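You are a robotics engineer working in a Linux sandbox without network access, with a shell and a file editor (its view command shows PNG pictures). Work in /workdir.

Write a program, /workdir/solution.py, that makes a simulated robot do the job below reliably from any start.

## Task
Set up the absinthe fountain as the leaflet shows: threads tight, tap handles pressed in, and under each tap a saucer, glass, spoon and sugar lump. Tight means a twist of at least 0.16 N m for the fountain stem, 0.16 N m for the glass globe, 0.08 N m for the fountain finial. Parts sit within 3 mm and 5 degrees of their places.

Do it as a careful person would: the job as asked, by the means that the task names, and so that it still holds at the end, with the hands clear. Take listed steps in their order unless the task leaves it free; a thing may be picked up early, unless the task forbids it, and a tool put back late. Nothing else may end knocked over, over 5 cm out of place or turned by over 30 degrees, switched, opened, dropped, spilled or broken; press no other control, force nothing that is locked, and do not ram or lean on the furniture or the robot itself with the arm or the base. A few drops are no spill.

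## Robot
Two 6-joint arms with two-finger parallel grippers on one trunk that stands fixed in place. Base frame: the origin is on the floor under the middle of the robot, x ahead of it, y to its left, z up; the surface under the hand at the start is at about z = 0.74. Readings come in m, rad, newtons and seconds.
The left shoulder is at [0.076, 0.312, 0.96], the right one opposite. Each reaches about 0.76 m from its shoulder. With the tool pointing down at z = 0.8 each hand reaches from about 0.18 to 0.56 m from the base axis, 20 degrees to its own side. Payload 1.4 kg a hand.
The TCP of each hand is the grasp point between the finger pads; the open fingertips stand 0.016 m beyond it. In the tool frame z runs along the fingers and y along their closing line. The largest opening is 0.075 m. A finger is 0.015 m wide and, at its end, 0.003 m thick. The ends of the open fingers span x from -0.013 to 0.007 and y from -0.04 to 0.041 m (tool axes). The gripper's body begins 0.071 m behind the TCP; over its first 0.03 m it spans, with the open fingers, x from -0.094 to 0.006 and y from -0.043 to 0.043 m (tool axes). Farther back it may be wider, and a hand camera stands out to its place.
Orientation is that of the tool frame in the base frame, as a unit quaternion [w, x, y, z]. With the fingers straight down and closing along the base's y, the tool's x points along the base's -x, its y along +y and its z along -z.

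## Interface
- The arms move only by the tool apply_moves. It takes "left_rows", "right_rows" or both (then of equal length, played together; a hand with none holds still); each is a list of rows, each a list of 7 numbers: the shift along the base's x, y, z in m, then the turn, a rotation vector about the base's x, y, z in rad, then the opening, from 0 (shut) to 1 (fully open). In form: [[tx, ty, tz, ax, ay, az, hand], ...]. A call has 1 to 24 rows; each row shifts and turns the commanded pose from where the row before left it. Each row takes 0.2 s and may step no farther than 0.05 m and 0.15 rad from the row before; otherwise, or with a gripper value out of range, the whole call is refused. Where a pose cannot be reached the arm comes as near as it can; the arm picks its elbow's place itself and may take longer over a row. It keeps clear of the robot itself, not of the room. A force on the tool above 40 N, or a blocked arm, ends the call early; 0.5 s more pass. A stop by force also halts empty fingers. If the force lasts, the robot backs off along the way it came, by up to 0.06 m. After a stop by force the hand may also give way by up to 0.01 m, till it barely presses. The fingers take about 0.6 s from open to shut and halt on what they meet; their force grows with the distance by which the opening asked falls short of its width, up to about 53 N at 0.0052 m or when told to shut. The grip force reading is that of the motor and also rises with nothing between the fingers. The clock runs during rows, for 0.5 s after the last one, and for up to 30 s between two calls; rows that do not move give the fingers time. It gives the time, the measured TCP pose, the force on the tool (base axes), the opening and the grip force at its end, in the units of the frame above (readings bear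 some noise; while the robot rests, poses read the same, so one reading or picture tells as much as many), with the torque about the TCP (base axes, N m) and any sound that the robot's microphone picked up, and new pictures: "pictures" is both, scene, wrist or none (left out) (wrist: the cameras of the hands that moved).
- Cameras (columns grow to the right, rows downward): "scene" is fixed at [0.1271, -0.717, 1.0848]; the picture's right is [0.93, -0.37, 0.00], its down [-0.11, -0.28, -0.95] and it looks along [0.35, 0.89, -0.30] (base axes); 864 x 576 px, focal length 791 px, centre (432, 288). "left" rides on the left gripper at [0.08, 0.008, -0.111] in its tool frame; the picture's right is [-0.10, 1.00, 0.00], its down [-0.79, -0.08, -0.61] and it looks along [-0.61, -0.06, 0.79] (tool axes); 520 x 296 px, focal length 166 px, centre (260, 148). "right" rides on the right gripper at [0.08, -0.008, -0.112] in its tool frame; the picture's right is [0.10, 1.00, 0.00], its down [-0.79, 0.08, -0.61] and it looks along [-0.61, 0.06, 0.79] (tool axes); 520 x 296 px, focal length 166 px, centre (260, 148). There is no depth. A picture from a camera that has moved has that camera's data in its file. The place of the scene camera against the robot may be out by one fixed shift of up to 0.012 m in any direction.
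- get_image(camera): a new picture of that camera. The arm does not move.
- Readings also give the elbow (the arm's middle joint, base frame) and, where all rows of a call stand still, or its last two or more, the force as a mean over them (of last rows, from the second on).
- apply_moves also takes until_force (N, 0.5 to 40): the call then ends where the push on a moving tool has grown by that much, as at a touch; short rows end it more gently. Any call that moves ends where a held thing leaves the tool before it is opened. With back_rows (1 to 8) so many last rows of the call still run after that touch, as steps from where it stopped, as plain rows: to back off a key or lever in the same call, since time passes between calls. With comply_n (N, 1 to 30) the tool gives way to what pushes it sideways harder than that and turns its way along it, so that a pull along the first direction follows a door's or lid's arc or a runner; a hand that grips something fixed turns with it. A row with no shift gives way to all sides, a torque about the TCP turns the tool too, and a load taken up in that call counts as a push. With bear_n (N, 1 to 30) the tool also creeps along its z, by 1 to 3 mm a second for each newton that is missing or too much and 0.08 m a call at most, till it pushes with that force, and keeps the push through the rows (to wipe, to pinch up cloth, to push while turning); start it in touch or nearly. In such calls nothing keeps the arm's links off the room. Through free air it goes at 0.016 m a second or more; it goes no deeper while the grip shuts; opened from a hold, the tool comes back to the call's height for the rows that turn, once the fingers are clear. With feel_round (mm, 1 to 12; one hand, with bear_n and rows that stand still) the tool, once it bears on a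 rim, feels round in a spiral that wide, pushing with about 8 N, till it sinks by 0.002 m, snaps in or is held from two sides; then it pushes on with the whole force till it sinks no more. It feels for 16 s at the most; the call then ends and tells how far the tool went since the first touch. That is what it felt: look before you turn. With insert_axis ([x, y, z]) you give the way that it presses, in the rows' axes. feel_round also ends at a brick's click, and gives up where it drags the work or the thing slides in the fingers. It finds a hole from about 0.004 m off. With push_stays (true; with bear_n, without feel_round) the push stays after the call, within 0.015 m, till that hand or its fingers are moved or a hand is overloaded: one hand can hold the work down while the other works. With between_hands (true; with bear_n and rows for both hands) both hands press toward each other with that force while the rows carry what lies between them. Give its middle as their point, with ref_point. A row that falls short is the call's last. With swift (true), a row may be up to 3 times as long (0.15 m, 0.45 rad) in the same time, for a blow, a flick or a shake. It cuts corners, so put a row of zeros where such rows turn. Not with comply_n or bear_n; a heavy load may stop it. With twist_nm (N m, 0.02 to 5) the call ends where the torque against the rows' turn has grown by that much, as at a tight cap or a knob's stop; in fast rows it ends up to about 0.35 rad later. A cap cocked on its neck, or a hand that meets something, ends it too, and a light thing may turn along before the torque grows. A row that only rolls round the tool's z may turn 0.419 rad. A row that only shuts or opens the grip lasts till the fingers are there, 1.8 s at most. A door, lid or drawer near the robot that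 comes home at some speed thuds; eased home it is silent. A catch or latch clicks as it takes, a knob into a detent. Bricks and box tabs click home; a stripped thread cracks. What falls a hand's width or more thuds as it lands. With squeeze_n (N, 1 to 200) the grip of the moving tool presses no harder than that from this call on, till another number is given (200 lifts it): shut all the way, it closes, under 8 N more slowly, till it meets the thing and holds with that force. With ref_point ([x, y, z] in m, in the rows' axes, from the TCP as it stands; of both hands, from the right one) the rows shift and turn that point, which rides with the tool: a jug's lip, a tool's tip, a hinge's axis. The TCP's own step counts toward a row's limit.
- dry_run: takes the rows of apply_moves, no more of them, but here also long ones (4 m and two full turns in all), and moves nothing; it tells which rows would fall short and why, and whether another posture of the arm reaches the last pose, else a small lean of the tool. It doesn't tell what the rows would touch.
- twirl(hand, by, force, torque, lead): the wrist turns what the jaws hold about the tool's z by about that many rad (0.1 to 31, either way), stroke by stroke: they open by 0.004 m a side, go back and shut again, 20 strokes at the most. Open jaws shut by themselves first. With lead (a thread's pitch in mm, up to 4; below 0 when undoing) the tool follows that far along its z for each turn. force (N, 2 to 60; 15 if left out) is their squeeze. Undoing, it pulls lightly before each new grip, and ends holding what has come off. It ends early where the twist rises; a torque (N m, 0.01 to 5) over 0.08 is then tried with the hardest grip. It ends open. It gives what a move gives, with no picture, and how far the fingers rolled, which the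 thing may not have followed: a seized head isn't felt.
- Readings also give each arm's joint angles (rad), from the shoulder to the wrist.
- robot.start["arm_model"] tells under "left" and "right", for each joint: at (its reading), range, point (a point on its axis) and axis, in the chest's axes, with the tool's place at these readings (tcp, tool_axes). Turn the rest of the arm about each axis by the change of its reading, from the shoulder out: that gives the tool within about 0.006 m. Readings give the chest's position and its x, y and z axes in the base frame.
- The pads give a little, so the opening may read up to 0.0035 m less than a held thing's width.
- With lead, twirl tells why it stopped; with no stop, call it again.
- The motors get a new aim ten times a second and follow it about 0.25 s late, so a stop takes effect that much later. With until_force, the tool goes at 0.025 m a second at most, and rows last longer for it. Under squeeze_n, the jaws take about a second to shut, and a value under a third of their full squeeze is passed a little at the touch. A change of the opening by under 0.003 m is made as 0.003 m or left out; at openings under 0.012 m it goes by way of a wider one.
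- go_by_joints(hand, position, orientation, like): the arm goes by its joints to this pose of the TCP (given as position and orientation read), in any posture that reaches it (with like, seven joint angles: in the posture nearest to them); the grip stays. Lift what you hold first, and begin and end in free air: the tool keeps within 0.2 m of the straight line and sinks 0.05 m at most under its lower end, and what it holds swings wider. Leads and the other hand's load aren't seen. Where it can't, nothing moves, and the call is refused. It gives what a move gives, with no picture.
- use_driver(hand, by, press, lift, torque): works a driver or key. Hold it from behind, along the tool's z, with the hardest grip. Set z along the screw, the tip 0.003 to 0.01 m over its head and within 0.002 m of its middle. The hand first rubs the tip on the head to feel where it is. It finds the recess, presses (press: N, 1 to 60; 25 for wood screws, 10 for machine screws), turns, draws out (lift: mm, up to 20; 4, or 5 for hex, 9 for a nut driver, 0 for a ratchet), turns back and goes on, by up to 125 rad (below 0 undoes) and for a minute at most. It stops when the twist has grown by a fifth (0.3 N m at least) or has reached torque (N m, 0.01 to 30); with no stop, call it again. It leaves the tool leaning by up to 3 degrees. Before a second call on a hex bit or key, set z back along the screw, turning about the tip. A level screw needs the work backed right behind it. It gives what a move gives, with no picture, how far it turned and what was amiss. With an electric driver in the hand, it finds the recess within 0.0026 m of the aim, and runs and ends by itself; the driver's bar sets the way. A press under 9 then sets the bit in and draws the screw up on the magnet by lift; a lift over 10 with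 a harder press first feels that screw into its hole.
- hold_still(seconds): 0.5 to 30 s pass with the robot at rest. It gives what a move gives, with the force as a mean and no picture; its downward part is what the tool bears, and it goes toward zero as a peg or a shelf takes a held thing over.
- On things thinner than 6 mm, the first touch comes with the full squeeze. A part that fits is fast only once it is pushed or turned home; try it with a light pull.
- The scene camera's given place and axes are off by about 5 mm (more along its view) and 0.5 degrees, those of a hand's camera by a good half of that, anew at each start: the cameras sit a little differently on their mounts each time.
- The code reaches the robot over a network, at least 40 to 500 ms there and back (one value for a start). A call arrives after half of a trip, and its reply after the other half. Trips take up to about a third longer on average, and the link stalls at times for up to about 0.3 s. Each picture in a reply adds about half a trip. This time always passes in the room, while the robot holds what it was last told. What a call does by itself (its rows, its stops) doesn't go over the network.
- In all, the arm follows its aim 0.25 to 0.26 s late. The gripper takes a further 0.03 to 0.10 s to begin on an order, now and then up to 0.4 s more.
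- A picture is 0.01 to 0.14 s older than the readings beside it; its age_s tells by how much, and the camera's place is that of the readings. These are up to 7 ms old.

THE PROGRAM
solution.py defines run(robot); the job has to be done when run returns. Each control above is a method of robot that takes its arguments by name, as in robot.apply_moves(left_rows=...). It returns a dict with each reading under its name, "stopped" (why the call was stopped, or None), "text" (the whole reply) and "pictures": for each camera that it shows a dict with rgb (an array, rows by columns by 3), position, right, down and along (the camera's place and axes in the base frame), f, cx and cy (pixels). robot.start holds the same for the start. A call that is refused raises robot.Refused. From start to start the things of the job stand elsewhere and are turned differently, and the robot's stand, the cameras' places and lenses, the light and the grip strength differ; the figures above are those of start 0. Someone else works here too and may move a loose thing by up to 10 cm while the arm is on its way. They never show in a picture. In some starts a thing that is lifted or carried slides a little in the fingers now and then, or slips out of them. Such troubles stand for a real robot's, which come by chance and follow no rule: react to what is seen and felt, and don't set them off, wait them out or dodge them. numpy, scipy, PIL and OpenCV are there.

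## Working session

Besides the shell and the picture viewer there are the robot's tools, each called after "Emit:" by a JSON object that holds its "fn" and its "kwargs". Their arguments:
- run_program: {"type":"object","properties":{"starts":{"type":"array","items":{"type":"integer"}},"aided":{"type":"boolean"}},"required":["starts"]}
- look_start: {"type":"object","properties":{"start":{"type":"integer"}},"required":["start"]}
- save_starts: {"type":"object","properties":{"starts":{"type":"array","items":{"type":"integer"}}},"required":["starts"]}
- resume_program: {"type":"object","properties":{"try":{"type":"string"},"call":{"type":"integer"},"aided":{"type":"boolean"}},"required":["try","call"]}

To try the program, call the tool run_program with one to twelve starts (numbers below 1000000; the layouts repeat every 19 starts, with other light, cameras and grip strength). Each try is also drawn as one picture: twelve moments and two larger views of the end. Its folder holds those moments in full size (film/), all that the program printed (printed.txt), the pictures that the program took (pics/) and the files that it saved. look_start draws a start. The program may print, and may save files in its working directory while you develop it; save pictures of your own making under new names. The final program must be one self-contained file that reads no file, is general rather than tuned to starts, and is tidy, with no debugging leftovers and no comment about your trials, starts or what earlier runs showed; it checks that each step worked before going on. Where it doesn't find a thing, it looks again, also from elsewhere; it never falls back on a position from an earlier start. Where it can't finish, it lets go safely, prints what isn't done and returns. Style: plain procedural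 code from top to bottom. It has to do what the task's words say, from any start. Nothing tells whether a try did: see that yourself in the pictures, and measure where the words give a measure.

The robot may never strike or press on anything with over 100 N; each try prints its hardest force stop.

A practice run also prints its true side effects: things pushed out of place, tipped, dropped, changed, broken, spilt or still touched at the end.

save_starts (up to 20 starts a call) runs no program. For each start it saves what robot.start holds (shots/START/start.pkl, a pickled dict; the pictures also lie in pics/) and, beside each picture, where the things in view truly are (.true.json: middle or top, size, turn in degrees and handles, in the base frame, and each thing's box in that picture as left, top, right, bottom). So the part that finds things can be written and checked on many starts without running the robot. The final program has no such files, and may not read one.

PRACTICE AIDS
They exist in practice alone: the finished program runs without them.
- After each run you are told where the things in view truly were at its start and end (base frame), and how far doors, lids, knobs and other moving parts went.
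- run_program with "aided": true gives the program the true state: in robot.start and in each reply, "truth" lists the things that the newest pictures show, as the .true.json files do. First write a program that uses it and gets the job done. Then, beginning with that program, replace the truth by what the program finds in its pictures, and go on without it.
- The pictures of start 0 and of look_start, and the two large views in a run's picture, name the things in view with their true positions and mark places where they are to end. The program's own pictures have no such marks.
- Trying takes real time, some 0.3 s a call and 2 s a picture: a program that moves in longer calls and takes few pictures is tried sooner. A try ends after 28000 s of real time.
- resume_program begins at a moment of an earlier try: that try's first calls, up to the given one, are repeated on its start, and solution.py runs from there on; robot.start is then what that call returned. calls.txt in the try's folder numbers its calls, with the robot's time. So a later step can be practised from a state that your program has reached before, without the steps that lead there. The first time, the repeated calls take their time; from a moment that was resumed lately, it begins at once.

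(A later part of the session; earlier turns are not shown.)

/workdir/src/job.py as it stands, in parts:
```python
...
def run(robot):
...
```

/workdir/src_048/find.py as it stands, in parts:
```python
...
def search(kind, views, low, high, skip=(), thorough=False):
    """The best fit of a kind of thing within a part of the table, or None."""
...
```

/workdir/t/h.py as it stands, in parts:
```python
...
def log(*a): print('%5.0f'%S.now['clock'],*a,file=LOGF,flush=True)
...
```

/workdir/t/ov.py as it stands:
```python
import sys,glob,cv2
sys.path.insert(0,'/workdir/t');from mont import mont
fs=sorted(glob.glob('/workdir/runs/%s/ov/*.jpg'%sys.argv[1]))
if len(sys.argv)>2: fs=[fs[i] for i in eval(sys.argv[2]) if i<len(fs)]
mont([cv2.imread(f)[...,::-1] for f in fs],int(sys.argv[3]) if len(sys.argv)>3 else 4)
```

```bash
cd /workdir; cat t/L.sh; bash t/L.sh 049_start70 1300 2345 | grep -v "align\|inspect" | cut -c1-190 | head -150
```

```text
#!/bin/bash
# L.sh run t0 t1 [width]
awk -v a=$2 -v b=$3 '$1>=a && $1<=b' /workdir/runs/$1/log.txt | grep -v "checkpoint\|stroke" | sed 's/  */ /g; s/\[ /[/g' | cut -c1-${4:-150}
 1308 [90] hold handle 1 d[0.2 -0.1 -0. ] r[0. 0. -0.1] sup [0 42] [0 108]
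 1325 [95] hold handle 1 d[-0.2 0. 0.4] r[0. -0.2 -0.1] sup [0 33 38] [0 58 104]
 1342 dab [0. 0. 0.] [0.4 0.5 -0. ] h 7.7 mouth 9.7 F[-0.7 -0.6 1.7] M[-0.02, 0.0, 0.01] gap 23.0 grip 31
 1351 dab [-0.5 -0.8 0. ] [-0.4 -0.7 0. ] h 4.2 mouth 9.7 F[0.3 -0.3 0.3] M[0.02, 0.03, -0.01] gap 23.0 grip 31
 1353 at 0.0 push 0.0 [-0.7 -0.1 2.5] F[0. -0.7 0.3] M[0.0, 0.0, -0.01] gap 23.0 grip 30
 1358 press 16.1 [-1.2 -0.2 0.8] F[-0.7 -1.3 0.8] M[-0.02, -0.01, 0.03] gap 23.0 grip 30
 1358 #775 apply_moves heard: snap
 1364 press 19.6 [-1.6 -0.3 -0.7] F[0.5 -0.2 0.7] M[-0.11, -0.06, 0.02] gap 23.0 grip 30
 1368 squared [-0. 0. -0.3] push 1.0 1 [-2.3 -1.6 0.8] F[1.1 2.6 -1.7] M[0.0, -0.01, -0.03] gap 23.0 grip 30
 1373 off [0.7 0.6 0.7] 3.7 deg
 1393 [104] place bar d[1. 0.4 0.7] r[0.1 -0. 0.3] sup [59 44 44] [145 126 160]
 1393 off [0. 0.3 0. ] 5.6 deg
 1393 TROUBLE the handle 1 sits off its place
 1393 ===== straighten right c1.0 at [0. 0. 28.9] w5/27 p18/18 to [386.3 165.9 976.1]
 1407 [109] place handle 1 d[0.4 -0.9 -0.5] r[0. -0. 0.] sup [33] [64]
 1410 [110] place handle 1 d[-0.5 -0.7 -0.4] r[0. -0. 0.4] sup [34 40] [59 55]
 1417 [111] place handle 1 d[-0.5 -0.1 -0.3] r[0. 0. 0.8] sup [33 44 43] [59 55 63]
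 1420 shut, expected 5.4 F[-0.8 -1.3 0.4] M[-0.05, -0.07, 0.1] gap 5.5 grip 31
 1432 #820 apply_moves heard: pop
 1434 squared [0. -0. 3.2] push 3.7 10 [1. 0.2 0.5] F[0.2 0.1 0.4] M[-0.03, -0.05, -0.01] gap 5.5 grip 32
 1439 off [0.1 -0.3 0.9] 2.1 deg
 1439 TROUBLE the handle 1 sits off its place
 1439 ===== handle 1 right c3.0 at [0. 0. 27.8] w5/27 p38/38 to [386.3 165.7 980.1] final
 1443 [114] place handle 1 d[1.2 -0.2 -0.1] r[0. 0. 2.3] sup [39] [52]
 1446 [115] place handle 1 d[-0. 0.2 0.2] r[-0. -0.1 -1. ] sup [40 46] [52 73]
 1452 [116] place handle 1 d[-0.2 0.1 -0. ] r[-0.1 -0.1 -1. ] sup [38 47 42] [50 75 72]
 1457 shut, expected 5.4 F[0.7 0.4 0.5] M[0.02, 0.02, 0.0] gap 5.5 grip 32
 1460 [117] hold handle 1 d[-0.7 -0.8 -0.7] r[0. 0.6 -0.2] sup [40] [76]
 1467 [118] hold handle 1 d[-0.3 0.1 0.2] r[-0.1 0.3 0.1] sup [39 37] [54 77]
 1482 [123] hold handle 1 d[-0.5 0.1 0.5] r[-0. -0.2 0.1] sup [34 33 35] [55 87 80]
 1492 dab [0. 0. 0.] [0.5 -0.6 -0. ] h 6.6 mouth 9.7 F[0.8 0.1 0.5] M[0.01, 0.0, 0.0] gap 5.5 grip 32
 1494 at 0.0 push 0.0 [0.8 -0.5 -2.8] F[1.8 1.6 1. ] M[-0.04, 0.01, 0.01] gap 5.5 grip 32
 1494 #866 apply_moves heard: snap
 1499 press 16.1 [-0.7 0.3 -1.4] F[-1.2 -0.1 1.3] M[-0.23, -0.01, 0.02] gap 5.5 grip 32
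 1503 squared [-0. 0. -1.9] push -0.2 1 [0.3 0.6 -2. ] F[-3.8 -3.4 -1.7] M[-0.18, 0.08, -0.01] gap 5.5 grip 32
 1508 off [2.3 -1.6 -1.2] 3.7 deg
 1532 [132] place bar d[0.6 -0.3 1. ] r[-0.1 0. 0.3] sup [70 44 44] [180 112 133]
 1532 off [0.2 -0.1 -0.3] 4.8 deg
 1532 TROUBLE the handle 1 sits off its place
 1532 ===== straighten right c1.1 at [0. 0. 28.9] w5/27 p18/18 to [386. 165.8 976.2]
 1541 [137] place handle 1 d[1. -0.9 -0.6] r[0. 0. -0.1] sup [36] [59]
 1544 [138] place handle 1 d[-0.4 -0.3 -0.2] r[0. -0. 0.6] sup [36 39] [63 57]
 1548 [139] place handle 1 d[-0.9 0.4 -0.2] r[0. -0. 0.8] sup [35 42 48] [59 48 52]
 1554 shut, expected 5.4 F[-0.3 -0.5 0.4] M[0.03, -0.01, 0.01] gap 5.5 grip 32
 1560 squared [0. -0. 3.1] push 0.7 3 [-1.9 -0.1 -1.5] F[0.6 0.3 0.1] M[-0.06, 0.01, -0.02] gap 5.5 grip 32
 1564 off [-0.2 0.6 0.8] 0.5 deg
 1564 ===== handle 2 right c2.3 at [0. 2. 21.] w22/36 p73/74 to [243. -192.5 750.8] stop
 1573 [142] place handle 2 d[-0.4 -0.9 -0. ] r[-0.2 -0.2 -2.2] sup [45] [64]
 1576 [143] place handle 2 d[-0.1 0.4 -0. ] r[-0.1 -0.2 0.1] sup [45 46] [65 101]
 1580 [144] place handle 2 d[0.1 -0. 0.2] r[-0. -0.1 -0.3] sup [46 46 42] [62 99 119]
 1585 shut, expected 21.6 F[-0. -0. -0.3] M[0.02, 0.01, -0.01] gap 23.0 grip 31
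 1588 [145] hold handle 2 d[-0.1 -0.3 -0.5] r[0. 0.2 -0.3] sup [45] [109]
 1593 [146] hold handle 2 d[0.2 0.1 -0.2] r[0. 0.1 0.1] sup [47] [99]
 1600 [147] place handle 2 d[0.2 -0.5 0.1] r[-0.1 -0.3 -2.5] sup [46] [108]
 1600 ===== handle 2 left c10.6 at [0. -2. 24.] w22/36 p60/15 to [384.1 337.9 979.9] final
 1621 [148] place handle 2 d[-1.3 2.8 0. ] r[0.1 0.1 3.8] sup [39] [57]
 1624 [149] place handle 2 d[0.1 0.2 0.1] r[0.1 -0.1 -0.1] sup [40 42] [56 94]
 1626 [150] place handle 2 d[0.5 0.1 0. ] r[-0. 0.1 0.4] sup [42 42 40] [58 90 117]
 1633 shut, expected 21.6 F[0.6 -0.9 0.1] M[0.02, -0.01, -0.02] gap 23.0 grip 31
 1636 [151] hold handle 2 d[-1.1 0.3 -0.4] r[-0.1 0.2 0.2] sup [43] [99]
 1659 [152] hold handle 2 d[0.2 -0.3 -0.3] r[0. 0.3 -0.1] sup [22 31] [27 96]
 1672 [157] hold handle 2 d[0.8 0. -1.1] r[-0. 0.7 0.1] sup [40 30 29] [29 58 104]
 1684 dab [0. 0. 0.] [-0.2 -0.1 0. ] h 3.7 mouth 9.7 F[1.1 -0.1 0.2] M[-0.01, 0.01, -0.01] gap 23.0 grip 30
 1685 at 0.0 push 0.0 [0.2 0.2 -0.1] F[0.6 -0.1 0.3] M[0.01, 0.03, 0.03] gap 23.0 grip 30
 1691 press 12.1 [0.2 0. 0.3] F[-0.8 0.6 -0.7] M[0.0, -0.02, 0.02] gap 23.0 grip 31
 1696 press 11.7 [0.4 0.1 0.4] F[0.1 0.4 1. ] M[-0.02, 0.02, -0.03] gap 23.0 grip 31
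 1702 press 11.5 [1.5 0.4 0.7] F[-0.4 -0.5 2.1] M[0.0, 0.07, 0.0] gap 23.0 grip 30
 1704 TROUBLE the handle 2 did not snap in
 1722 [162] hold handle 2 d[0.2 -0. -0.1] r[-0. 0. 0.] sup [31 30] [23 104]
 1736 [167] hold handle 2 d[-0.2 -0. 0.4] r[-0. -0.3 -0. ] sup [35 52 31] [21 39 107]
 1746 dab [0. 0. 0.] [0.2 0.3 -0. ] h 5.8 mouth 9.7 F[0.8 -0.1 -0.2] M[0.01, 0.02, 0.02] gap 23.0 grip 31
 1747 at 0.0 push 0.0 [-0.1 0.5 -0.1] F[-0.1 0.3 -0.1] M[0.0, 0.0, 0.03] gap 23.0 grip 30
 1753 press 12.1 [0.1 -0.3 0.8] F[-0.8 0. 0. ] M[0.03, -0.05, 0.03] gap 23.0 grip 30
 1758 press 11.7 [-0.9 0.5 0.5] F[-1.7 -0.5 -0.6] M[-0.02, -0.03, 0.01] gap 23.0 grip 31
 1764 press 11.5 [-0.9 0.9 0.4] F[0.8 -1.3 0. ] M[-0.02, -0.07, 0.03] gap 23.0 grip 30
 1766 TROUBLE the handle 2 did not snap in
 1783 [172] hold handle 2 d[0. 0.1 -0.1] r[-0. 0. 0.] sup [27 30] [14 104]
 1796 [177] hold handle 2 d[-0. -0. -0.] r[0. 0.2 -0. ] sup [37 42 30] [12 38 105]
 1807 dab [0. 0. 0.] [-0.8 0.1 0. ] h 2.4 mouth 9.7 F[0.5 -0.3 0.3] M[0.0, 0.0, 0.01] gap 23.0 grip 30
 1808 at 0.0 push 0.0 [0.1 1.1 1.3] F[0.2 -0.9 -0.3] M[0.01, 0.01, 0.01] gap 23.0 grip 31
 1814 press 11.3 [0.9 -0. 1.2] F[-0.2 -0.1 -0.4] M[0.01, -0.03, -0.04] gap 23.0 grip 30
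 1820 press 11.7 [1. 0.6 1.2] F[-0.1 0.1 -0.3] M[0.04, -0.05, -0.01] gap 23.0 grip 30
 1825 press 11.5 [0.5 0.5 1.5] F[-0.1 0.8 0. ] M[0.03, -0.01, -0.01] gap 23.0 grip 30
 1827 TROUBLE the handle 2 did not snap in
 1838 ===== aside handle 2 [396.7 664.4 744.8]
 1848 [182] hold handle 2 d[-0.1 0.1 0.3] r[-0. -0.4 0. ] sup [42] [100]
 1856 [183] place handle 2 d[-4. 2.1 0. ] r[-0.1 -0.1 -1.3] sup [34] [96]
 1856 ===== handle 2 left c2.8 at [0. -2. 27.] w22/44 p40/53 to [350.2 -134.6 737.4] stop
 1867 [184] place handle 2 d[-3.1 1.4 -0.4] r[-0.5 -1.5 0.5] sup [34] [96]
 1870 [185] place handle 2 d[0.5 0.1 0.1] r[-0.3 -1.6 0.5] sup [37 34] [97 64]
 1875 [186] place handle 2 d[1.5 -0.4 -0.2] r[-0.4 -2.3 0.5] sup [36 36 37] [99 61 16]
 1878 settle blocked [0.3 -3.5 -2.3] [2. -7.8 -9.5] F[-1.3 0. 6.3] M[0.24, 0.99, 0.13] gap 43.3 grip 0
 1882 shut, expected 21.6 F[-0. 0.1 1.2] M[0.09, 0.31, -0.02] gap 23.0 grip 31
 1885 [187] hold handle 2 d[-0.5 0.1 -0.4] r[-0. -1.9 -0. ] sup [30] [63]
 1885 [188] hold again handle 2 d[0.3 0.2 0.6] r[-0. 1.6 -0. ] sup [42] [54]
 1885 ===== aside handle 2 [359.2 661.8 752.9]
 1897 [189] hold handle 2 d[0.4 0. 0.6] r[-0.1 1.3 -0.1] sup [40] [56]
 1905 [190] place handle 2 d[-0.7 -1.1 -0.6] r[-0.5 0.4 1.2] sup [40] [84]
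 1905 ===== handle 2 left c2.6 at [0. -2. 22.7] w22/36 p79/78 to [346.2 -141.9 749.5] stop
 1913 [191] neighbour saucer 1 d[-1. 1.4 0.2] r[0. -0. -0.] sup [7] [141]
 1913 TROUBLE the saucer 1 has been moved
 1937 [192] found 0.60 saucer 1 d[-1.6 0.4 -0.1] r[0.1 -0.2 -0. ] sup [48 37 39 36] [256 192 237 195]
 1937 ===== handle 2 left c2.6 at [0. -2. 23.2] w22/36 p86/86 to [417.9 6.1 748.6] stop
 1945 [193] place handle 2 d[-3.9 -0.5 -0.1] r[-0. 0. -2.1] sup [37] [55]
 1948 [194] place handle 2 d[-0.2 -0.1 0.3] r[-0.1 -0.1 0.3] sup [36 41] [57 92]
 1955 [195] place handle 2 d[0.3 -0.4 0.6] r[-0.2 -0.2 0.5] sup [35 44 38] [56 88 105]
 1961 shut, expected 21.6 F[0.1 0. 0.3] M[-0.02, 0.02, 0.04] gap 23.0 grip 31
 1964 [196] hold handle 2 d[-0.2 0.4 -1.2] r[0. -0.7 0. ] sup [41] [101]
 1979 [197] hold handle 2 d[-0.1 -0.2 -0.3] r[-0. 0.1 -0. ] sup [41] [101]
 1985 settle blocked [0.7 2. -2.1] [2.8 7.6 -8.8] F[-2.2 1.1 2.5] M[-0.05, 0.04, 0.0] gap 23.0 grip 31
 1990 [198] place handle 2 d[-0.6 -1.2 0. ] r[-0.3 0.1 -1.6] sup [41] [88]
 1990 ===== handle 2 left c14.5 at [0. -2. 24.] w22/36 p62/15 to [384. 337. 979.5] final
 2000 [199] place handle 2 d[-1. 0.2 0.1] r[-0. 0.1 -0.2] sup [39] [64]
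 2003 [200] place handle 2 d[-0.3 -0.3 -0. ] r[0.2 -0.1 0.4] sup [39 36] [63 89]
 2007 [201] place handle 2 d[0. 0. -0.1] r[0.3 -0.2 1.2] sup [39 37 34] [62 90 111]
 2011 shut, expected 21.6 F[0.9 -2.1 0.3] M[0.01, 0.01, 0.01] gap 23.0 grip 30
 2014 [202] hold handle 2 d[0.8 0.1 1. ] r[-0. 0.3 0.1] sup [40] [87]
 2033 [203] hold handle 2 d[0.3 -0.1 -0.4] r[0. 0.3 -0. ] sup [14 34] [25 88]
 2045 [208] hold handle 2 d[0.5 0.1 -1. ] r[0. 0.5 0.1] sup [27 36 34] [23 58 90]
 2056 dab [0. 0. 0.] [-0.7 0.4 0. ] h 5.8 mouth 9.7 F[0.4 -0.3 -0.5] M[-0.01, 0.01, 0.01] gap 23.0 grip 31
 2057 at 0.0 push 0.0 [-0.9 -0.1 -0.2] F[-0.3 0.8 0.5] M[-0.01, 0.01, 0.02] gap 23.0 grip 30
 2063 press 12.1 [0.1 0.3 0.7] F[0. 0.2 0.8] M[-0.01, -0.01, 0.01] gap 23.0 grip 31
 2068 press 11.7 [-0.2 1. 1. ] F[0.9 -0.1 0.1] M[0.01, 0.06, 0.03] gap 23.0 grip 31
 2074 press 11.5 [1.3 0. 0.8] F[-0.7 -1.1 0.3] M[-0.01, 0.02, -0.02] gap 23.0 grip 30
 2076 TROUBLE the handle 2 did not snap in
 2093 [213] hold handle 2 d[0.1 0.1 -0.2] r[-0. 0.2 0. ] sup [24 34] [15 90]
 2106 [218] hold handle 2 d[-0.2 0. 0.3] r[-0. -0.2 0. ] sup [23 45 33] [14 31 89]
 2116 dab [0. 0. 0.] [-0.3 0.1 0. ] h 4.9 mouth 9.7 F[0.5 0. 0.4] M[0.02, 0.03, 0.01] gap 23.0 grip 31
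 2118 at 0.0 push 0.0 [0.5 -0.2 0.8] F[0.8 0.7 0.6] M[-0.01, 0.03, -0.01] gap 23.0 grip 31
 2123 press 11.3 [-0.1 0. 0.9] F[-0.2 0.5 0.5] M[-0.01, -0.02, 0.01] gap 23.0 grip 30
 2129 press 11.7 [-0.3 -0.2 0.5] F[-0.1 0.5 -0.2] M[0.01, 0.0, 0.01] gap 23.0 grip 30
 2134 press 11.5 [0.3 -0.3 1.1] F[-2.6 0.8 -0.9] M[-0.02, 0.0, -0.02] gap 23.0 grip 31
 2136 TROUBLE the handle 2 did not snap in
 2154 [223] hold handle 2 d[0.2 -0. -0.5] r[-0. 0.2 -0. ] sup [30 33] [32 92]
 2167 [228] hold handle 2 d[0.2 -0. -0.2] r[0. 0.1 -0. ] sup [29 56 33] [36 36 92]
 2177 dab [0. 0. 0.] [-0.1 0.2 0. ] h 4.6 mouth 9.7 F[-0.3 0.1 0.1] M[0.0, 0.0, 0.0] gap 23.0 grip 31
 2179 at 0.0 push 0.0 [-0.5 0.4 -0.9] F[0.5 0. 0.2] M[0.03, 0.04, 0.03] gap 23.0 grip 30
 2184 press 11.3 [-0.7 -0.1 0.6] F[-0.5 0. 0.1] M[0.01, -0.03, 0.0] gap 23.0 grip 31
 2190 press 10.8 [0.3 0.7 0.7] F[0.1 0.5 0.5] M[-0.04, 0.04, -0.01] gap 23.0 grip 30
 2195 press 11.5 [0.5 -0.2 0.5] F[-1.2 0. -0.2] M[0.0, -0.03, -0.02] gap 23.0 grip 30
 2197 TROUBLE the handle 2 did not snap in
 2208 ===== aside handle 2 [502.9 787.4 744.1]
 2216 [233] hold handle 2 d[0.1 0.2 0.2] r[-0. 0.1 0.1] sup [42] [93]
 2227 [234] place handle 2 d[0.6 -0.2 0.3] r[0.2 0. 0.8] sup [14] [85]
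 2227 TROUBLE the handle 2 is not where it was
 2255 [235] found 0.50 handle 2 d[1. 0. -0.2] r[0.3 0. 3.5] sup [37 39 26] [141 69 29]
 2255 TROUBLE the handle 2 cannot be gripped
 2287 [236] found 0.48 handle 2 d[-0.5 1.8 -0.3] r[0.1 -1. -1.2] sup [38 40 9 36] [101 59 14 91]
 2287 TROUBLE the handle 2 cannot be gripped
 2338 [237] found 0.55 handle 2 d[1. -2. -0.5] r[-0.7 1.1 -19. ] sup [40 39 47 37 40 33] [102 75 69 59 75 39]
```

```bash
cd /workdir; for s in 65 67 70 71 72 73 74 75 76 77 78 79; do echo "-- $s"; grep -h "===== handle.*final\|press \|heard: snap\|heard: pop\|straighten\|squared" runs/049_start$s/log.txt | sed 's/  */ /g; s/\[ /[/g' | sed 's/F\[.*//; s/apply_moves //; s/===== //; s/ to \[.*//' | awk '{printf "%s |", $0} END {print ""}' | sed -E 's/ [0-9]+ press ([0-9.]+) \[[^]]*\] \|/ P\1/g; s/ [0-9]+ #[0-9]+ heard: / /g' | cut -c1-1100; done
```

```text
-- 65
 1520 handle 1 right c9.2 at [0. 2. 20.4] w22/36 p81/-24 | 1645 handle 1 left c6.5 at [0. -2. 21.] w22/29 p56/21 | snap | 1724 press 16.1 [-0.9 0.4 -0.8]  | pop | 1729 squared [0. -0. 0.3] push 0.8 1 [-0.3 -0. -0.3]  | snap | 1796 handle 2 left c5.7 at [0. -2. 21.4] w22/36 p80/-5 | snap | 1890 press 16.1 [0.4 0.4 0.2]  | 1893 squared [-0. 0. -0.] push 0.0 0 [1.2 -0.4 -0.1]  |
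-- 67
 1387 handle 1 right c6.5 at [0. -2. 20.7] w22/32 p74/2 | 1463 press 2.4 [-0.1 -0.4 1.2]  | 1468 press 2.9 [-0.6 -0.3 1. ]  | 1474 press 2.3 [-0. 0.6 4.3]  | snap | 1513 press 16.1 [-0.6 0.5 -1.4]  | 1515 squared [0. -0. 0.8] push 0.0 0 [-0.7 -0.5 -0.6]  | 1571 handle 2 left c5.9 at [0. -2. 21.2] w22/44 p77/-2 | snap | 1661 press 16.1 [-0.1 -0. -0.1]  | 1664 squared [0. -0. 1.5] push 0.0 0 [-0.2 0. 0.3]  |
-- 70
 1257 handle 1 right c5.0 at [0. 2. 20.8] w22/44 p73/3 | 1358 press 16.1 [-1.2 -0.2 0.8]  | snap | 1364 press 19.6 [-1.6 -0.3 -0.7]  | 1368 squared [-0. 0. -0.3] push 1.0 1 [-2.3 -1.6 0.8]  | 1393 straighten right c1.0 at [0. 0. 28.9] w5/27 p18/18 | pop | 1434 squared [0. -0. 3.2] push 3.7 10 [1. 0.2 0.5]  | 1439 handle 1 right c3.0 at [0. 0. 27.8] w5/27 p38/38 | snap | 1499 press 16.1 [-0.7 0.3 -1.4]  | 1503 squared [-0. 0. -1.9] push -0.2 1 [0.3 0.6 -2. ]  | 1532 straighten right c1.1 at [0. 0. 28.9] w5/27 p18/18 | 1560 squared [0. -0. 3.1] push 0.7 3 [-1.9 -0.1 -1.5]  | 1600 handle 2 left c10.6 at [0. -2. 24.] w22/36 p60/15 | 1691 press 12.1 [0.2 0. 0.3]  | 1696 press 11.7 [0.4 0.1 0.4]  | 1702 press 11.5 [1.5 0.4 0.7]  | 1753 press 12.1 [0.1 -0.3 0.8]  | 1758 press 11.7 [-0.9 0.5 0.5]  | 1764 press 11.5 [-0.9 0.9 0.4]  | 1814 press 11.3 [0.9 -0. 1.2]  | 1820 press 11.7 [1. 0.6 1.2]  | 1825 press 11.5 [0.5 0.5 1.5]  | 1990 handle 2 left c14.5 at [0. -2. 24.] w22/36 p62/15 | 2063 press 12.1 [0.1 0.3 0.7]  | 2068 press 11.7 [-0.2 1. 1. ]  | 2074 press 11.5 [1.3 0. 0.8]  | 2123 press
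-- 71
 1595 handle 1 right c5.4 at [0. 2. 21.8] w22/36 p75/-1 | snap | 1698 press 16.1 [0.9 -0.8 -2.4]  | 1701 squared [-0. -0. -0.5] push 0.0 0 [-0.1 -1.4 -1.6]  | 1978 handle 2 left c11.7 at [0. -2. 20.8] w22/36 p59/17 | snap | 2104 press 15.3 [0.7 0.7 0.2]  | pop | 2106 squared [-0. -0. -0.8] push 0.0 0 [0.1 1.4 1.9]  | 2112 handle 2 left c6.7 at [0. 0. 27.6] w5/19 p71/72 | 2180 press 16.1 [0.3 0.2 1.5]  | snap | 2186 press 19.6 [0. 0. 0.6]  | 2188 squared [-0. -0. -0.3] push 0.0 0 [-0.7 1. 0.5]  |
-- 72
 1978 handle 1 left c7.6 at [0. -2. 22.5] w22/32 p57/19 | snap | 2070 press 16.1 [-0.7 0.6 -0.4]  | 2076 squared [0. -0. 0.5] push 1.5 2 [-0.6 -0.2 -0.2]  | 2151 handle 2 left c5.9 at [0. -2. 24.3] w22/36 p76/-1 | 2253 press 16.1 [0.1 0.9 0.2]  | snap | 2259 press 19.6 [0.4 -0.5 -0.1]  | 2262 squared [0. -0. 0.7] push 0.0 0 [0.6 0.9 0.2]  | 5516 straighten right c0.9 at [0. 0. 27.7] w5/27 p4/4 | 5558 squared [0.2 -0. 12.7] push 0.8 3 [-1.4 2.9 0.1]  | 5596 straighten left c0.8 at [0. 2. 27.5] w22/36 p9/9 | 5636 squared [0. -0. 2.2] push 3.5 3 [-0.8 1.3 -0.2]  |
-- 73
 1031 handle 1 right c4.7 at [0. -2. 21.6] w22/36 p82/-7 | snap | 1096 press 16.1 [1.4 -0.5 -2.3]  | 1100 squared [0. -0. 0.3] push -0.5 1 [0.7 -0.1 -1.5]  | 1132 straighten left c0.8 at [0. -2. 25.9] w22/44 p-1/-1 | 1168 squared [0.2 -0. 10.1] push 0.0 0 [-0.7 -0.1 0.2]  | 1217 handle 2 left c5.7 at [0. -2. 21.7] w22/36 p75/-0 | snap | 1298 press 16.1 [-0.6 1. -0.5]  | 1301 squared [0. -0. 1.3] push 0.0 0 [0.1 0.5 -0.5]  |
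-- 74
 1247 handle 1 right c5.0 at [0. -2. 22.9] w22/36 p79/-4 | snap | 1339 press 16.1 [0.3 -1.2 -1.3]  | 1342 squared [-0. -0. -0.2] push 0.0 0 [1.6 -1.1 -1.3]  | 1405 handle 2 left c6.6 at [0. -2. 22.5] w22/44 p75/-1 | snap | 1513 press 16.1 [0. 0.6 -0.7]  | 1516 squared [0. 0. 1.] push 0.0 0 [-0.9 0.8 -0.2]  |
-- 75
 1288 handle 1 right c4.7 at [0. -2. 25.6] w22/36 p74/3 | snap | 1513 press 16.1 [0.4 -0.8 0.1]  | 1517 squared [-0. 0. -2.2] push -0.7 1 [0.1 0.5 0.5]  | 1581 handle 2 left c10.4 at [0. -2. 21.1] w22/29 p55/20 | 1682 press 14.5 [-0.5 0.2 0.6]  | 1688 press 13.7 [-0.2 0.4 0.5]  | 1693 press 13.8 [0.8 0.1 0.1]  | 1748 press 13.7 [0.1 -0.7 0.1]  | 1754 press 13.7 [-0.7 0. -0.1]  | 1760 press 13.8 [0.1 0.2 -0.1]  | 1818 press 13.7 [0.3 -0. 0.8]  | 1824 press 13.7 [1.4 1.1 0.7]  | 1829 press 13.8 [0.7 1. 0.8]  | 1857 handle 2 left c15.4 at [0. 2. 25.9] w22/44 p63/13 | 1931 press 11.3 [0.5 0.3 0.7]  | 1937 press 10.8 [0.8 -0.2 0.5]  | 1942 press 10.3 [0.8 0.4 0.6]  | 1992 press 11.3 [0.3 -0.2 0.8]  | 1998 press 10.8 [0.2 -0.1 0.8]  | 2004 press 11.5 [0. 0.6 0.7]  | 2070 press 11.3 [0.1 -0.3 1.3]  | 2075 press 10.8 [-0. 0.1 1.4]  | 2081 press 11.5 [0.5 -0.2 1.3]  | 2164 handle 2 left c14.0 at [0. -2. 21.] w22/29 p61/32 | 2402 press 16.1 [-0.7 -0.9 0.7]  | 2408 press 19.6 [-0. -0.9 0.5]  | 2414 press 21.9 [0. -1.3 0.6]  | 2442 handle 2 left c12.8 at [0. -2. 27.8] w22/29 p33/35 | 2516 handle
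-- 76
 1124 handle 1 left c6.0 at [0. 2. 25.3] w22/44 p81/-7 | snap | 1192 press 16.1 [-0.5 -0.9 -2. ]  | 1194 squared [0. 0. 0.5] push 0.0 0 [0.3 -0.7 -2.2]  | 1268 handle 2 left c6.0 at [0. 2. 25.6] w22/44 p78/-4 | snap | 1354 press 16.1 [-0.6 -0.4 -0.5]  | 1358 squared [-0. -0. -0.6] push 2.1 1 [-0.7 -0.5 0. ]  |
-- 77
 1198 handle 1 left c6.3 at [0. 2. 23.4] w22/44 p72/4 | snap | 1281 press 16.1 [-0.5 0.8 -0.7]  | 1283 squared [-0. 0. -0.6] push 0.0 0 [-0.7 0.3 0.1]  | 1366 handle 2 left c5.6 at [0. 2. 21.9] w22/36 p82/-7 | snap | 1449 press 16.1 [0.3 -0. -1.3]  | 1453 squared [0. -0. 1.7] push -2.5 1 [0.3 -0.1 -1.2]  |
-- 78
 1272 handle 1 left c9.9 at [0. -2. 22.9] w22/29 p58/19 | 1345 press 16.1 [1.2 -0.4 0.6]  | snap | 1351 press 18.6 [0.6 -1.2 -0.8]  | 1353 squared [0. -0. 0.3] push 0.0 0 [0.8 -0.8 -0.7]  | 1378 straighten right c1.1 at [0. 0. 28.5] w5/27 p-8/-8 | 1400 squared [-0. 0. -1.1] push -0.7 2 [1.1 2. -2.6]  | 1461 handle 2 left c8.2 at [0. -2. 24.7] w22/36 p54/21 |
-- 79
 1218 handle 1 right c5.5 at [0. 2. 22.6] w22/32 p71/4 | 1334 handle 1 left c7.2 at [0. 2. 24.3] w22/32 p57/18 | 1416 press 16.1 [-1.7 1. 0.7]  | snap | 1422 press 19.6 [-1.6 0.7 -1.1]  | 1431 squared [0. -0. 0.5] push 4.0 6 [-1.5 0.2 -0.4]  | 1518 handle 2 left c6.0 at [0. -2. 23.6] w22/36 p76/-2 | snap | 1617 press 16.1 [-0.9 -0.1 -0.5]  | 1620 squared [0. -0. 0.8] push 0.0 0 [0.1 0.5 -0.6]  |
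```

```bash
cd /workdir; bash t/L.sh 049_start78 1440 1800 170| grep -v "align\|inspect" | head -50; echo; bash t/L.sh 049_start72 5200 6700 170| grep  "handle\|off \|squared\|straighten\|REVIEW\|TROUBLE\|heard" | head -70
```

```text
 1441 shut, expected 21.6 F[-0.3 0.2 0. ] M[-0.01, -0.02, 0.0] gap 22.8 grip 30
 1444 [129] hold handle 2 d[-0.2 0.3 -1.3] r[0. -0.2 -0.2] sup [42] [88]
 1449 [130] hold handle 2 d[0.2 -0.1 -0.3] r[-0. -0.1 0. ] sup [45] [87]
 1461 [131] place handle 2 d[-0.2 -0.8 0.3] r[0.1 -0.1 0.7] sup [41] [87]
 1461 ===== handle 2 left c8.2 at [0. -2. 24.7] w22/36 p54/21 to [361.8 414. 983.2] final
 1470 [132] place handle 2 d[-0.3 1.3 0.1] r[0.2 -0.1 0.8] sup [40] [57]
 1473 [133] place handle 2 d[-0.9 -0.7 -0.1] r[0.1 -0.2 -0.3] sup [44 43] [53 89]
 1478 [134] place handle 2 d[-0.3 -0.3 -0. ] r[0.1 -0.3 -0.4] sup [41 45 42] [54 91 111]
 1483 shut, expected 21.6 F[-0.4 0.6 0.1] M[0.0, -0.02, 0.04] gap 23.2 grip 30
 1486 [135] hold handle 2 d[0.4 0.4 0.1] r[-0.1 0.2 0.3] sup [45] [99]
 1486 #888 apply_moves heard: thud | stopped in row 9 (left hand): the held thing left the tool; the commanded pose is now the measured one
 1492 TROUBLE the handle 2 slipped out of the fingers
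 1527 [136] found 0.45 handle 2 d[-0. 0.8 0.8] r[2.2 0.9 -4.8] sup [31 34 35] [105 59 86]
 1527 ===== guard right c1.0 at [0. 0. 109.5] w13/25 p48/49 to [393.5 -72.9 737.8] stop
 1567 [137] place guard d[-0.9 1.4 0.1] r[-0. -0.1 0. ] sup [40] [163]
 1570 [138] place guard d[0.3 0.3 -0.2] r[0.1 -0. 0.1] sup [39 41] [164 188]
 1576 [139] place guard d[0.6 0. -0.6] r[0.2 -0.1 0.2] sup [39 42 42] [163 185 201]
 1579 shut, expected 13.2 F[0.2 -0.1 -0.3] M[0.05, 0.02, 0.03] gap 12.8 grip 31
 1582 [140] hold guard d[0.1 -0.2 0.3] r[0.2 -0.1 -0.1] sup [40] [183]
 1598 [141] hold guard d[0.1 -0.5 -0.7] r[0.2 0.4 -0.1] sup [47 39] [155 183]
 1610 [142] place guard d[-0.1 0.5 -0.2] r[0. -0.1 -0. ] sup [39] [184]
 1610 TROUBLE the handle 2 cannot be gripped
 1679 [143] found 0.46 handle 2 d[2.1 -0.6 -0.7] r[2.9 0.2 3.9] sup [36 40 27 36] [97 128 81 74]
 1679 TROUBLE the handle 2 cannot be gripped
 1769 [144] found 0.48 handle 2 d[2.7 -0.3 -0.8] r[3.1 0.7 5.6] sup [40 31 41 44 33 13] [112 57 81 118 26 10]
 1769 TROUBLE the handle 2 cannot be gripped

 5227 off [-0.5 -0.8 -0.6] 1.6 deg
 5251 off [0.1 -1.1 -0.3] 0.8 deg
 5285 [618] inspect handle 1 d[-0.8 0.4 0.3] r[-1. -0.5 -2.6] sup [41 36 21] [76 24 55]
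 5285 off [-0.2 0.9 0.4] 21.5 deg
 5319 [623] inspect handle 1 d[-0.2 -0.1 0.4] r[-1.1 0.7 1. ] sup [38 33 17 0 30 17] [79 23 49 0 127 57]
 5319 off [0.9 0.6 0.3] 21.6 deg
 5319 REVIEW the handle 1 sits off its place
 5365 off [-0.5 0.3 -0.1] 0.4 deg
 5365 off [-0.5 0.8 1.5] 0.3 deg
 5365 off [-1. 0.8 -0.7] 0.5 deg
 5365 off [0.9 -0.6 -0.7] 2.0 deg
 5418 off [-1.7 -0.9 0. ] 0.6 deg
 5447 off [-1.8 -0.8 0. ] 0.5 deg
 5447 off [-0.7 2.3 1. ] 0.3 deg
 5486 off [-0.8 2.6 2. ] 0.4 deg
 5486 off [-2.1 -0.7 -1.1] 0.4 deg
 5516 off [-2.3 -0.8 -1. ] 0.3 deg
 5516 REVIEW the spoon 2 sits off its place
 5516 ===== straighten right c0.9 at [0. 0. 27.7] w5/27 p4/4 to [424. 237.3 976.7]
 5525 [667] place handle 1 d[0.5 0.3 0. ] r[0. -0. 1.3] sup [25] [58]
 5529 [668] place handle 1 d[1.7 0.9 -0.3] r[0. -0. 1.1] sup [29 32] [55 53]
 5535 [669] place handle 1 d[0.1 1.1 -0.1] r[-0. -0. 0.7] sup [27 32 37] [56 47 53]
 5558 squared [0.2 -0. 12.7] push 0.8 3 [-1.4 2.9 0.1] F[-0.1 -0.2 -0.1] M[-0.04, -0.03, 0.0] gap 5.4 grip 29
 5563 [670] inspect handle 1 d[1. -0.1 -0.3] r[0.4 1.3 3.5] sup [39] [53]
 5563 off [3.5 -0.1 0.4] 5.3 deg
 5596 [673] inspect handle 1 d[0.2 0.9 -0.4] r[-0.5 -0.5 3.5] sup [41 0 36 23] [47 0 83 13]
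 5596 off [-0.4 1.4 0.2] 3.5 deg
 5596 TROUBLE the handle 1 sits off its place
 5596 ===== straighten left c0.8 at [0. 2. 27.5] w22/36 p9/9 to [423.3 236.5 976.4]
 5614 [677] place handle 1 d[1.4 -0. -0.2] r[-0. 0. -0.1] sup [42] [58]
 5621 [678] place handle 1 d[0.3 -0.1 -0.1] r[0. 0. -0.1] sup [43 41] [56 70]
 5636 squared [0. -0. 2.2] push 3.5 3 [-0.8 1.3 -0.2] F[-0.7 -0.9 0. ] M[0.08, -0.03, 0.01] gap 23.4 grip 26
 5641 [679] inspect handle 1 d[-0.1 0.4 0.9] r[-0.2 0.6 -0.3] sup [40] [62]
 5641 off [2.4 0.5 0.7] 3.1 deg
 5667 [682] inspect handle 1 d[0.5 -0. 0.2] r[-0.2 0.9 -0.1] sup [40 33 34 0] [61 56 86 0]
 5667 off [0.8 0.5 0.5] 3.2 deg
 5667 TROUBLE the spoon 2 cannot be gripped
 5667 off [-0. 0. 0.] 0.0 deg
 5706 off [-1.6 -0.4 -0.5] 0.5 deg
 5706 off [-1.6 -0.4 -0.5] 0.5 deg
 5728 off [-2.1 -0.6 -0.5] 0.4 deg
 5728 TROUBLE the spoon 2 sits off its place
 5728 TROUBLE the spoon 2 cannot be gripped
 5728 off [-0. 0. 0.] 0.0 deg
 5764 off [-1.3 -0.6 -0.9] 0.8 deg
 5764 off [-1.3 -0.6 -0.9] 0.8 deg
 5786 off [-1.1 -0.4 -0.7] 0.6 deg
 5824 [703] inspect handle 1 d[0.2 1. 0.4] r[-0.3 0.9 1.9] sup [0 23 31] [0 56 115]
 5824 off [1.2 1.6 0.4] 2.9 deg
 5853 [708] inspect handle 1 d[-0.7 -0.7 0.1] r[-0.3 0.5 -0. ] sup [0 20 29 35 0 38] [0 53 118 70 0 148]
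 5853 off [0.3 0.2 0.3] 2.6 deg
 5853 [712] inspect handle 2 d[0.5 -0.5 0.2] r[-0.1 -0.9 0.3] sup [31 35 15] [72 77 45]
 5853 off [-0.5 0.3 0.5] 3.0 deg
 5890 [717] inspect handle 2 d[-0.8 -0.7 0.7] r[-1.5 0.7 0.3] sup [29 31 14 37 33 28] [75 83 40 86 55 46]
 5890 off [0.1 -0.1 0.7] 3.2 deg
 5928 off [-0.4 0.4 -0.5] 0.9 deg
 5928 off [-0.5 0.5 1. ] 0.5 deg
 5928 off [-1.3 0.8 -0.8] 0.5 deg
 5928 off [0.7 -0.6 -0.4] 1.6 deg
 5982 off [-1.5 -0.9 0.1] 0.2 deg
 5982 off [-0.9 2.4 0.8] 0.3 deg
 6011 off [-0.6 2.3 1. ] 0.7 deg
 6011 off [-1.5 -0.2 -0.9] 1.0 deg
 6011 off [-0.1 -1.3 -0.2] 1.2 deg
 6011 REVIEW the sugar 2 sits off its place
 6096 off [1.6 0. 0. ] 0.5 deg
 6120 off [2.8 -0.6 -0.3] 1.0 deg
 6120 TROUBLE the sugar 2 sits off its place
 6179 TROUBLE the sugar 2 moved in the fingers
 6259 off [1.1 0.3 0.7] 1.1 deg
```

```bash
cd /workdir; bash t/L.sh 049_start75 3560 4400 150| grep -v "align\|inspect" | head -50; grep -h "found\|neighbour" runs/049_start75/log.txt | head -8 | cut -c1-140; python3 - <<'E'
import re,subprocess
L=[l for l in open('/workdir/runs/049_start75/log.txt') if re.search(r'\[\d+\] (found|place).*glass',l)]
idx=[int(re.search(r'\[(\d+)\]',l).group(1)) for l in L][:14]
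subprocess.run(['python3','t/ov.py','049_start75',str(idx),'5'])
E
cp t/a.png t/b.png; python3 t/ov.py 049_start78 "[136,143,144]" 3; cp t/a.png t/c.png;  python3 t/ov.py 049_start70 "[234,235,237]" 3; python3 -c "
import cv2,numpy as np
cv2.imwrite('/workdir/t/a.png',np.vstack([cv2.imread('/workdir/t/c.png'),cv2.imread('/workdir/t/a.png')]))"
```

```text
 3560 off [-0.2 0.5 -0.3] 0.2 deg
 3560 ===== saucer 2 left c3.9 at [0. 47.8 15.7] w5/11 p35/36 to [376.8 378.5 753.6] final
 3584 [341] place saucer 2 d[-0.2 -0.8 0.1] r[0.1 0.1 0. ] sup [42] [141]
 3588 [342] place saucer 2 d[-0. 0.2 0.1] r[-0.2 0.1 0.2] sup [39 45] [133 135]
 3590 [343] place saucer 2 d[-0. 0.3 -0.3] r[-0.1 0.1 0.1] sup [43 48 46] [144 116 127]
 3593 shut, expected 4.6 F[-0.2 -0.7 1.1] M[-0.03, -0.01, 0.05] gap 3.2 grip 30
 3596 [344] hold saucer 2 d[0.3 -1.5 -0.7] r[1.9 -0.7 0.8] sup [42] [131]
 3616 [345] hold saucer 2 d[-0.3 -0.3 -0.5] r[0.7 -0.7 0.4] sup [43 49] [139 129]
 3622 [350] hold saucer 2 d[-0.1 -0. 0.5] r[0.1 0. -0.1] sup [39 50] [137 136]
 3636 crept [0.3 -1.7 -0.6] F[-0.8 0.6 1.5] M[0.02, -0.03, -0.02] gap 3.2 grip 31
 3643 centred [0.3 -0.8 1.1] F[-0.4 -0.9 -0.9] M[0.0, 0.03, -0.01] gap 3.2 grip 30
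 3644 landed [0.3 0.2 -0. ]
 3646 handed [0.2 0. -0.9] F[0.3 0.9 -0.1] M[-0.01, -0.05, 0.0] gap 3.2 grip 31
 3652 off [0. 0.3 -0.4] 0.8 deg
 3652 ===== glass 1 left c1.3 at [0. 0. 84.6] w63/75 p20/21 to [393.7 144.2 753.2] final
 3668 [359] place glass 1 d[-0.5 0.7 -0.5] r[-0.1 -0. -0.1] sup [16] [107]
 3668 TROUBLE the glass 1 is not where it was
 3692 [360] found 0.25 glass 1 d[0.7 0.2 -1.9] r[0. -0.2 0. ] sup [9 11 30 48] [134 116 115 112]
 3692 [361] found 0.25 glass 1 d[0.7 0.2 -1.9] r[0. -0.2 0. ] sup [9 11 30 48] [134 116 115 112]
 3752 [362] found 0.25 glass 1 d[-1.2 -2.2 -2.3] r[-0. -0.2 0. ] sup [6 45 10 11 33 48 11 31] [157 112 135 115 116 108 121 45]
 3752 [363] found 0.25 glass 1 d[-0. 0. -2.2] r[-0. -0.2 0. ] sup [6 50 10 10 32 49 12 28] [157 113 135 112 114 110 122 45]
 3970 [364] found 0.31 glass 1 d[-1.5 -2.2 -1.9] r[-0.3 -0.3 -0. ] sup [8 52 19 9 48 33 26 48] [156 98 169 133 105 126 140 114]
 3970 ===== glass 1 left c1.5 at [0. 0. 84.6] w63/75 p20/21 to [393.7 144.2 753.2] final
 3985 [365] place glass 1 d[-2.1 0.9 0.5] r[0.3 0.2 0.1] sup [30] [81]
 3989 [366] place glass 1 d[0.4 1.7 -0.8] r[0.4 0.1 0.1] sup [32 48] [80 59]
 3989 settle blocked [-3.8 -19.2 -72.7] [1.5 -16.1 -68.9] F[-12.6 -5.8 11.2] M[-0.34, -0.31, -0.61] gap 73.6 grip 0
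 3992 #2126 apply_moves stopped in row 13 (left hand): the force on the tool passed its limit at 46 N (the readings are from after the stop); the comm
 3999 TROUBLE the glass 1 could not be reached
 3999 aim found [-5.6 0.9 6.9]
 4026 [367] found 0.40 glass 1 d[0.8 2.5 -1.5] r[0.1 -0.3 0. ] sup [45 20 85 7] [166 146 127 104]
 4026 ===== glass 1 left c3.3 at [0. 0. 84.6] w62/75 p15/15 to [393.7 144.2 753.2] final
 4032 [368] place glass 1 d[0.3 1.9 1.1] r[0.1 -0. 0. ] sup [42] [59]
 4036 [369] place glass 1 d[1.8 2. -0.5] r[0. 0. 0.] sup [43 47] [61 68]
 4036 settle blocked [7. -14.6 -46.6] [7.8 -14. -43.5] F[-10.9 -3.8 6.7] M[-0.12, -0.15, -0.38] gap 74.0 grip 0
 4039 #2150 apply_moves stopped in row 13 (left hand): the force on the tool passed its limit at 40 N (the readings are from after the stop); the comm
 4046 TROUBLE the glass 1 could not be reached
 4046 aim found [-4.5 2.1 8.3]
 4110 [370] found 0.20 glass 1 d[0.7 0.8 0.3] r[-0.5 0. 0. ] sup [13 15 25 27 4 32 29 12] [196 192 139 121 126 114 137 112]
 4110 [371] found 0.24 glass 1 d[1.3 -1.9 -0.4] r[-0.2 0.5 2.2] sup [11 24 29 31] [172 139 86 53]
 4313 [372] found 0.25 glass 1 d[2.2 -0. -0.5] r[-0.2 -0.1 0. ] sup [19 15 53 30 26 17 31 3] [174 202 148 138 119 172 123 132]
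 4313 [373] found 0.25 glass 1 d[2.2 -0. -0.5] r[-0.2 -0.1 0. ] sup [19 15 53 30 26 17 31 3] [174 202 148 138 119 172 123 132]
 4352 end cpu 587
  715   [40] neighbour spoon 1 d[0.5 -0.8 -0.1] r[-0.  0. -0.8] sup [15] [73]
  748   [41] found 0.24 spoon 1 d[-7.5 -2.4 -1.2] r[0.  0.1 -1.7] sup [40 15 22] [ 32 101  46]
  748   [42] found 0.46 spoon 1 d[-1.6 -0.3 0.6] r[-0.1 0.2 0.5] sup [52 44 42 45] [174 172 124 194]
 2100   [188] neighbour spoon 2 d[1.4 2.7 0.4] r[-0.1 0.1 -2.1] sup [6] [51]
 2134   [189] found 0.22 spoon 2 d[-5.7 1. -0.8] r[0.2 -0.  2.2] sup [27 20 24 11] [42 46 65 20]
 2134   [190] found 0.44 spoon 2 d[-2.8 -2.  0.5] r[0.1 -0.1 3.7] sup [50 37 46 42] [ 83 117  98  62]
 2479   [219] found 0.54 handle 2 d[0.6 -1.2 0.9] r[-0.5 -0.4 -1.5] sup [33 44 40] [115  89 100]
 3692   [360] found 0.25 glass 1 d[0.7 0.2 -1.9] r[0. -0.2 0. ] sup [ 9 11 30 48] [134 116 115 112]
```

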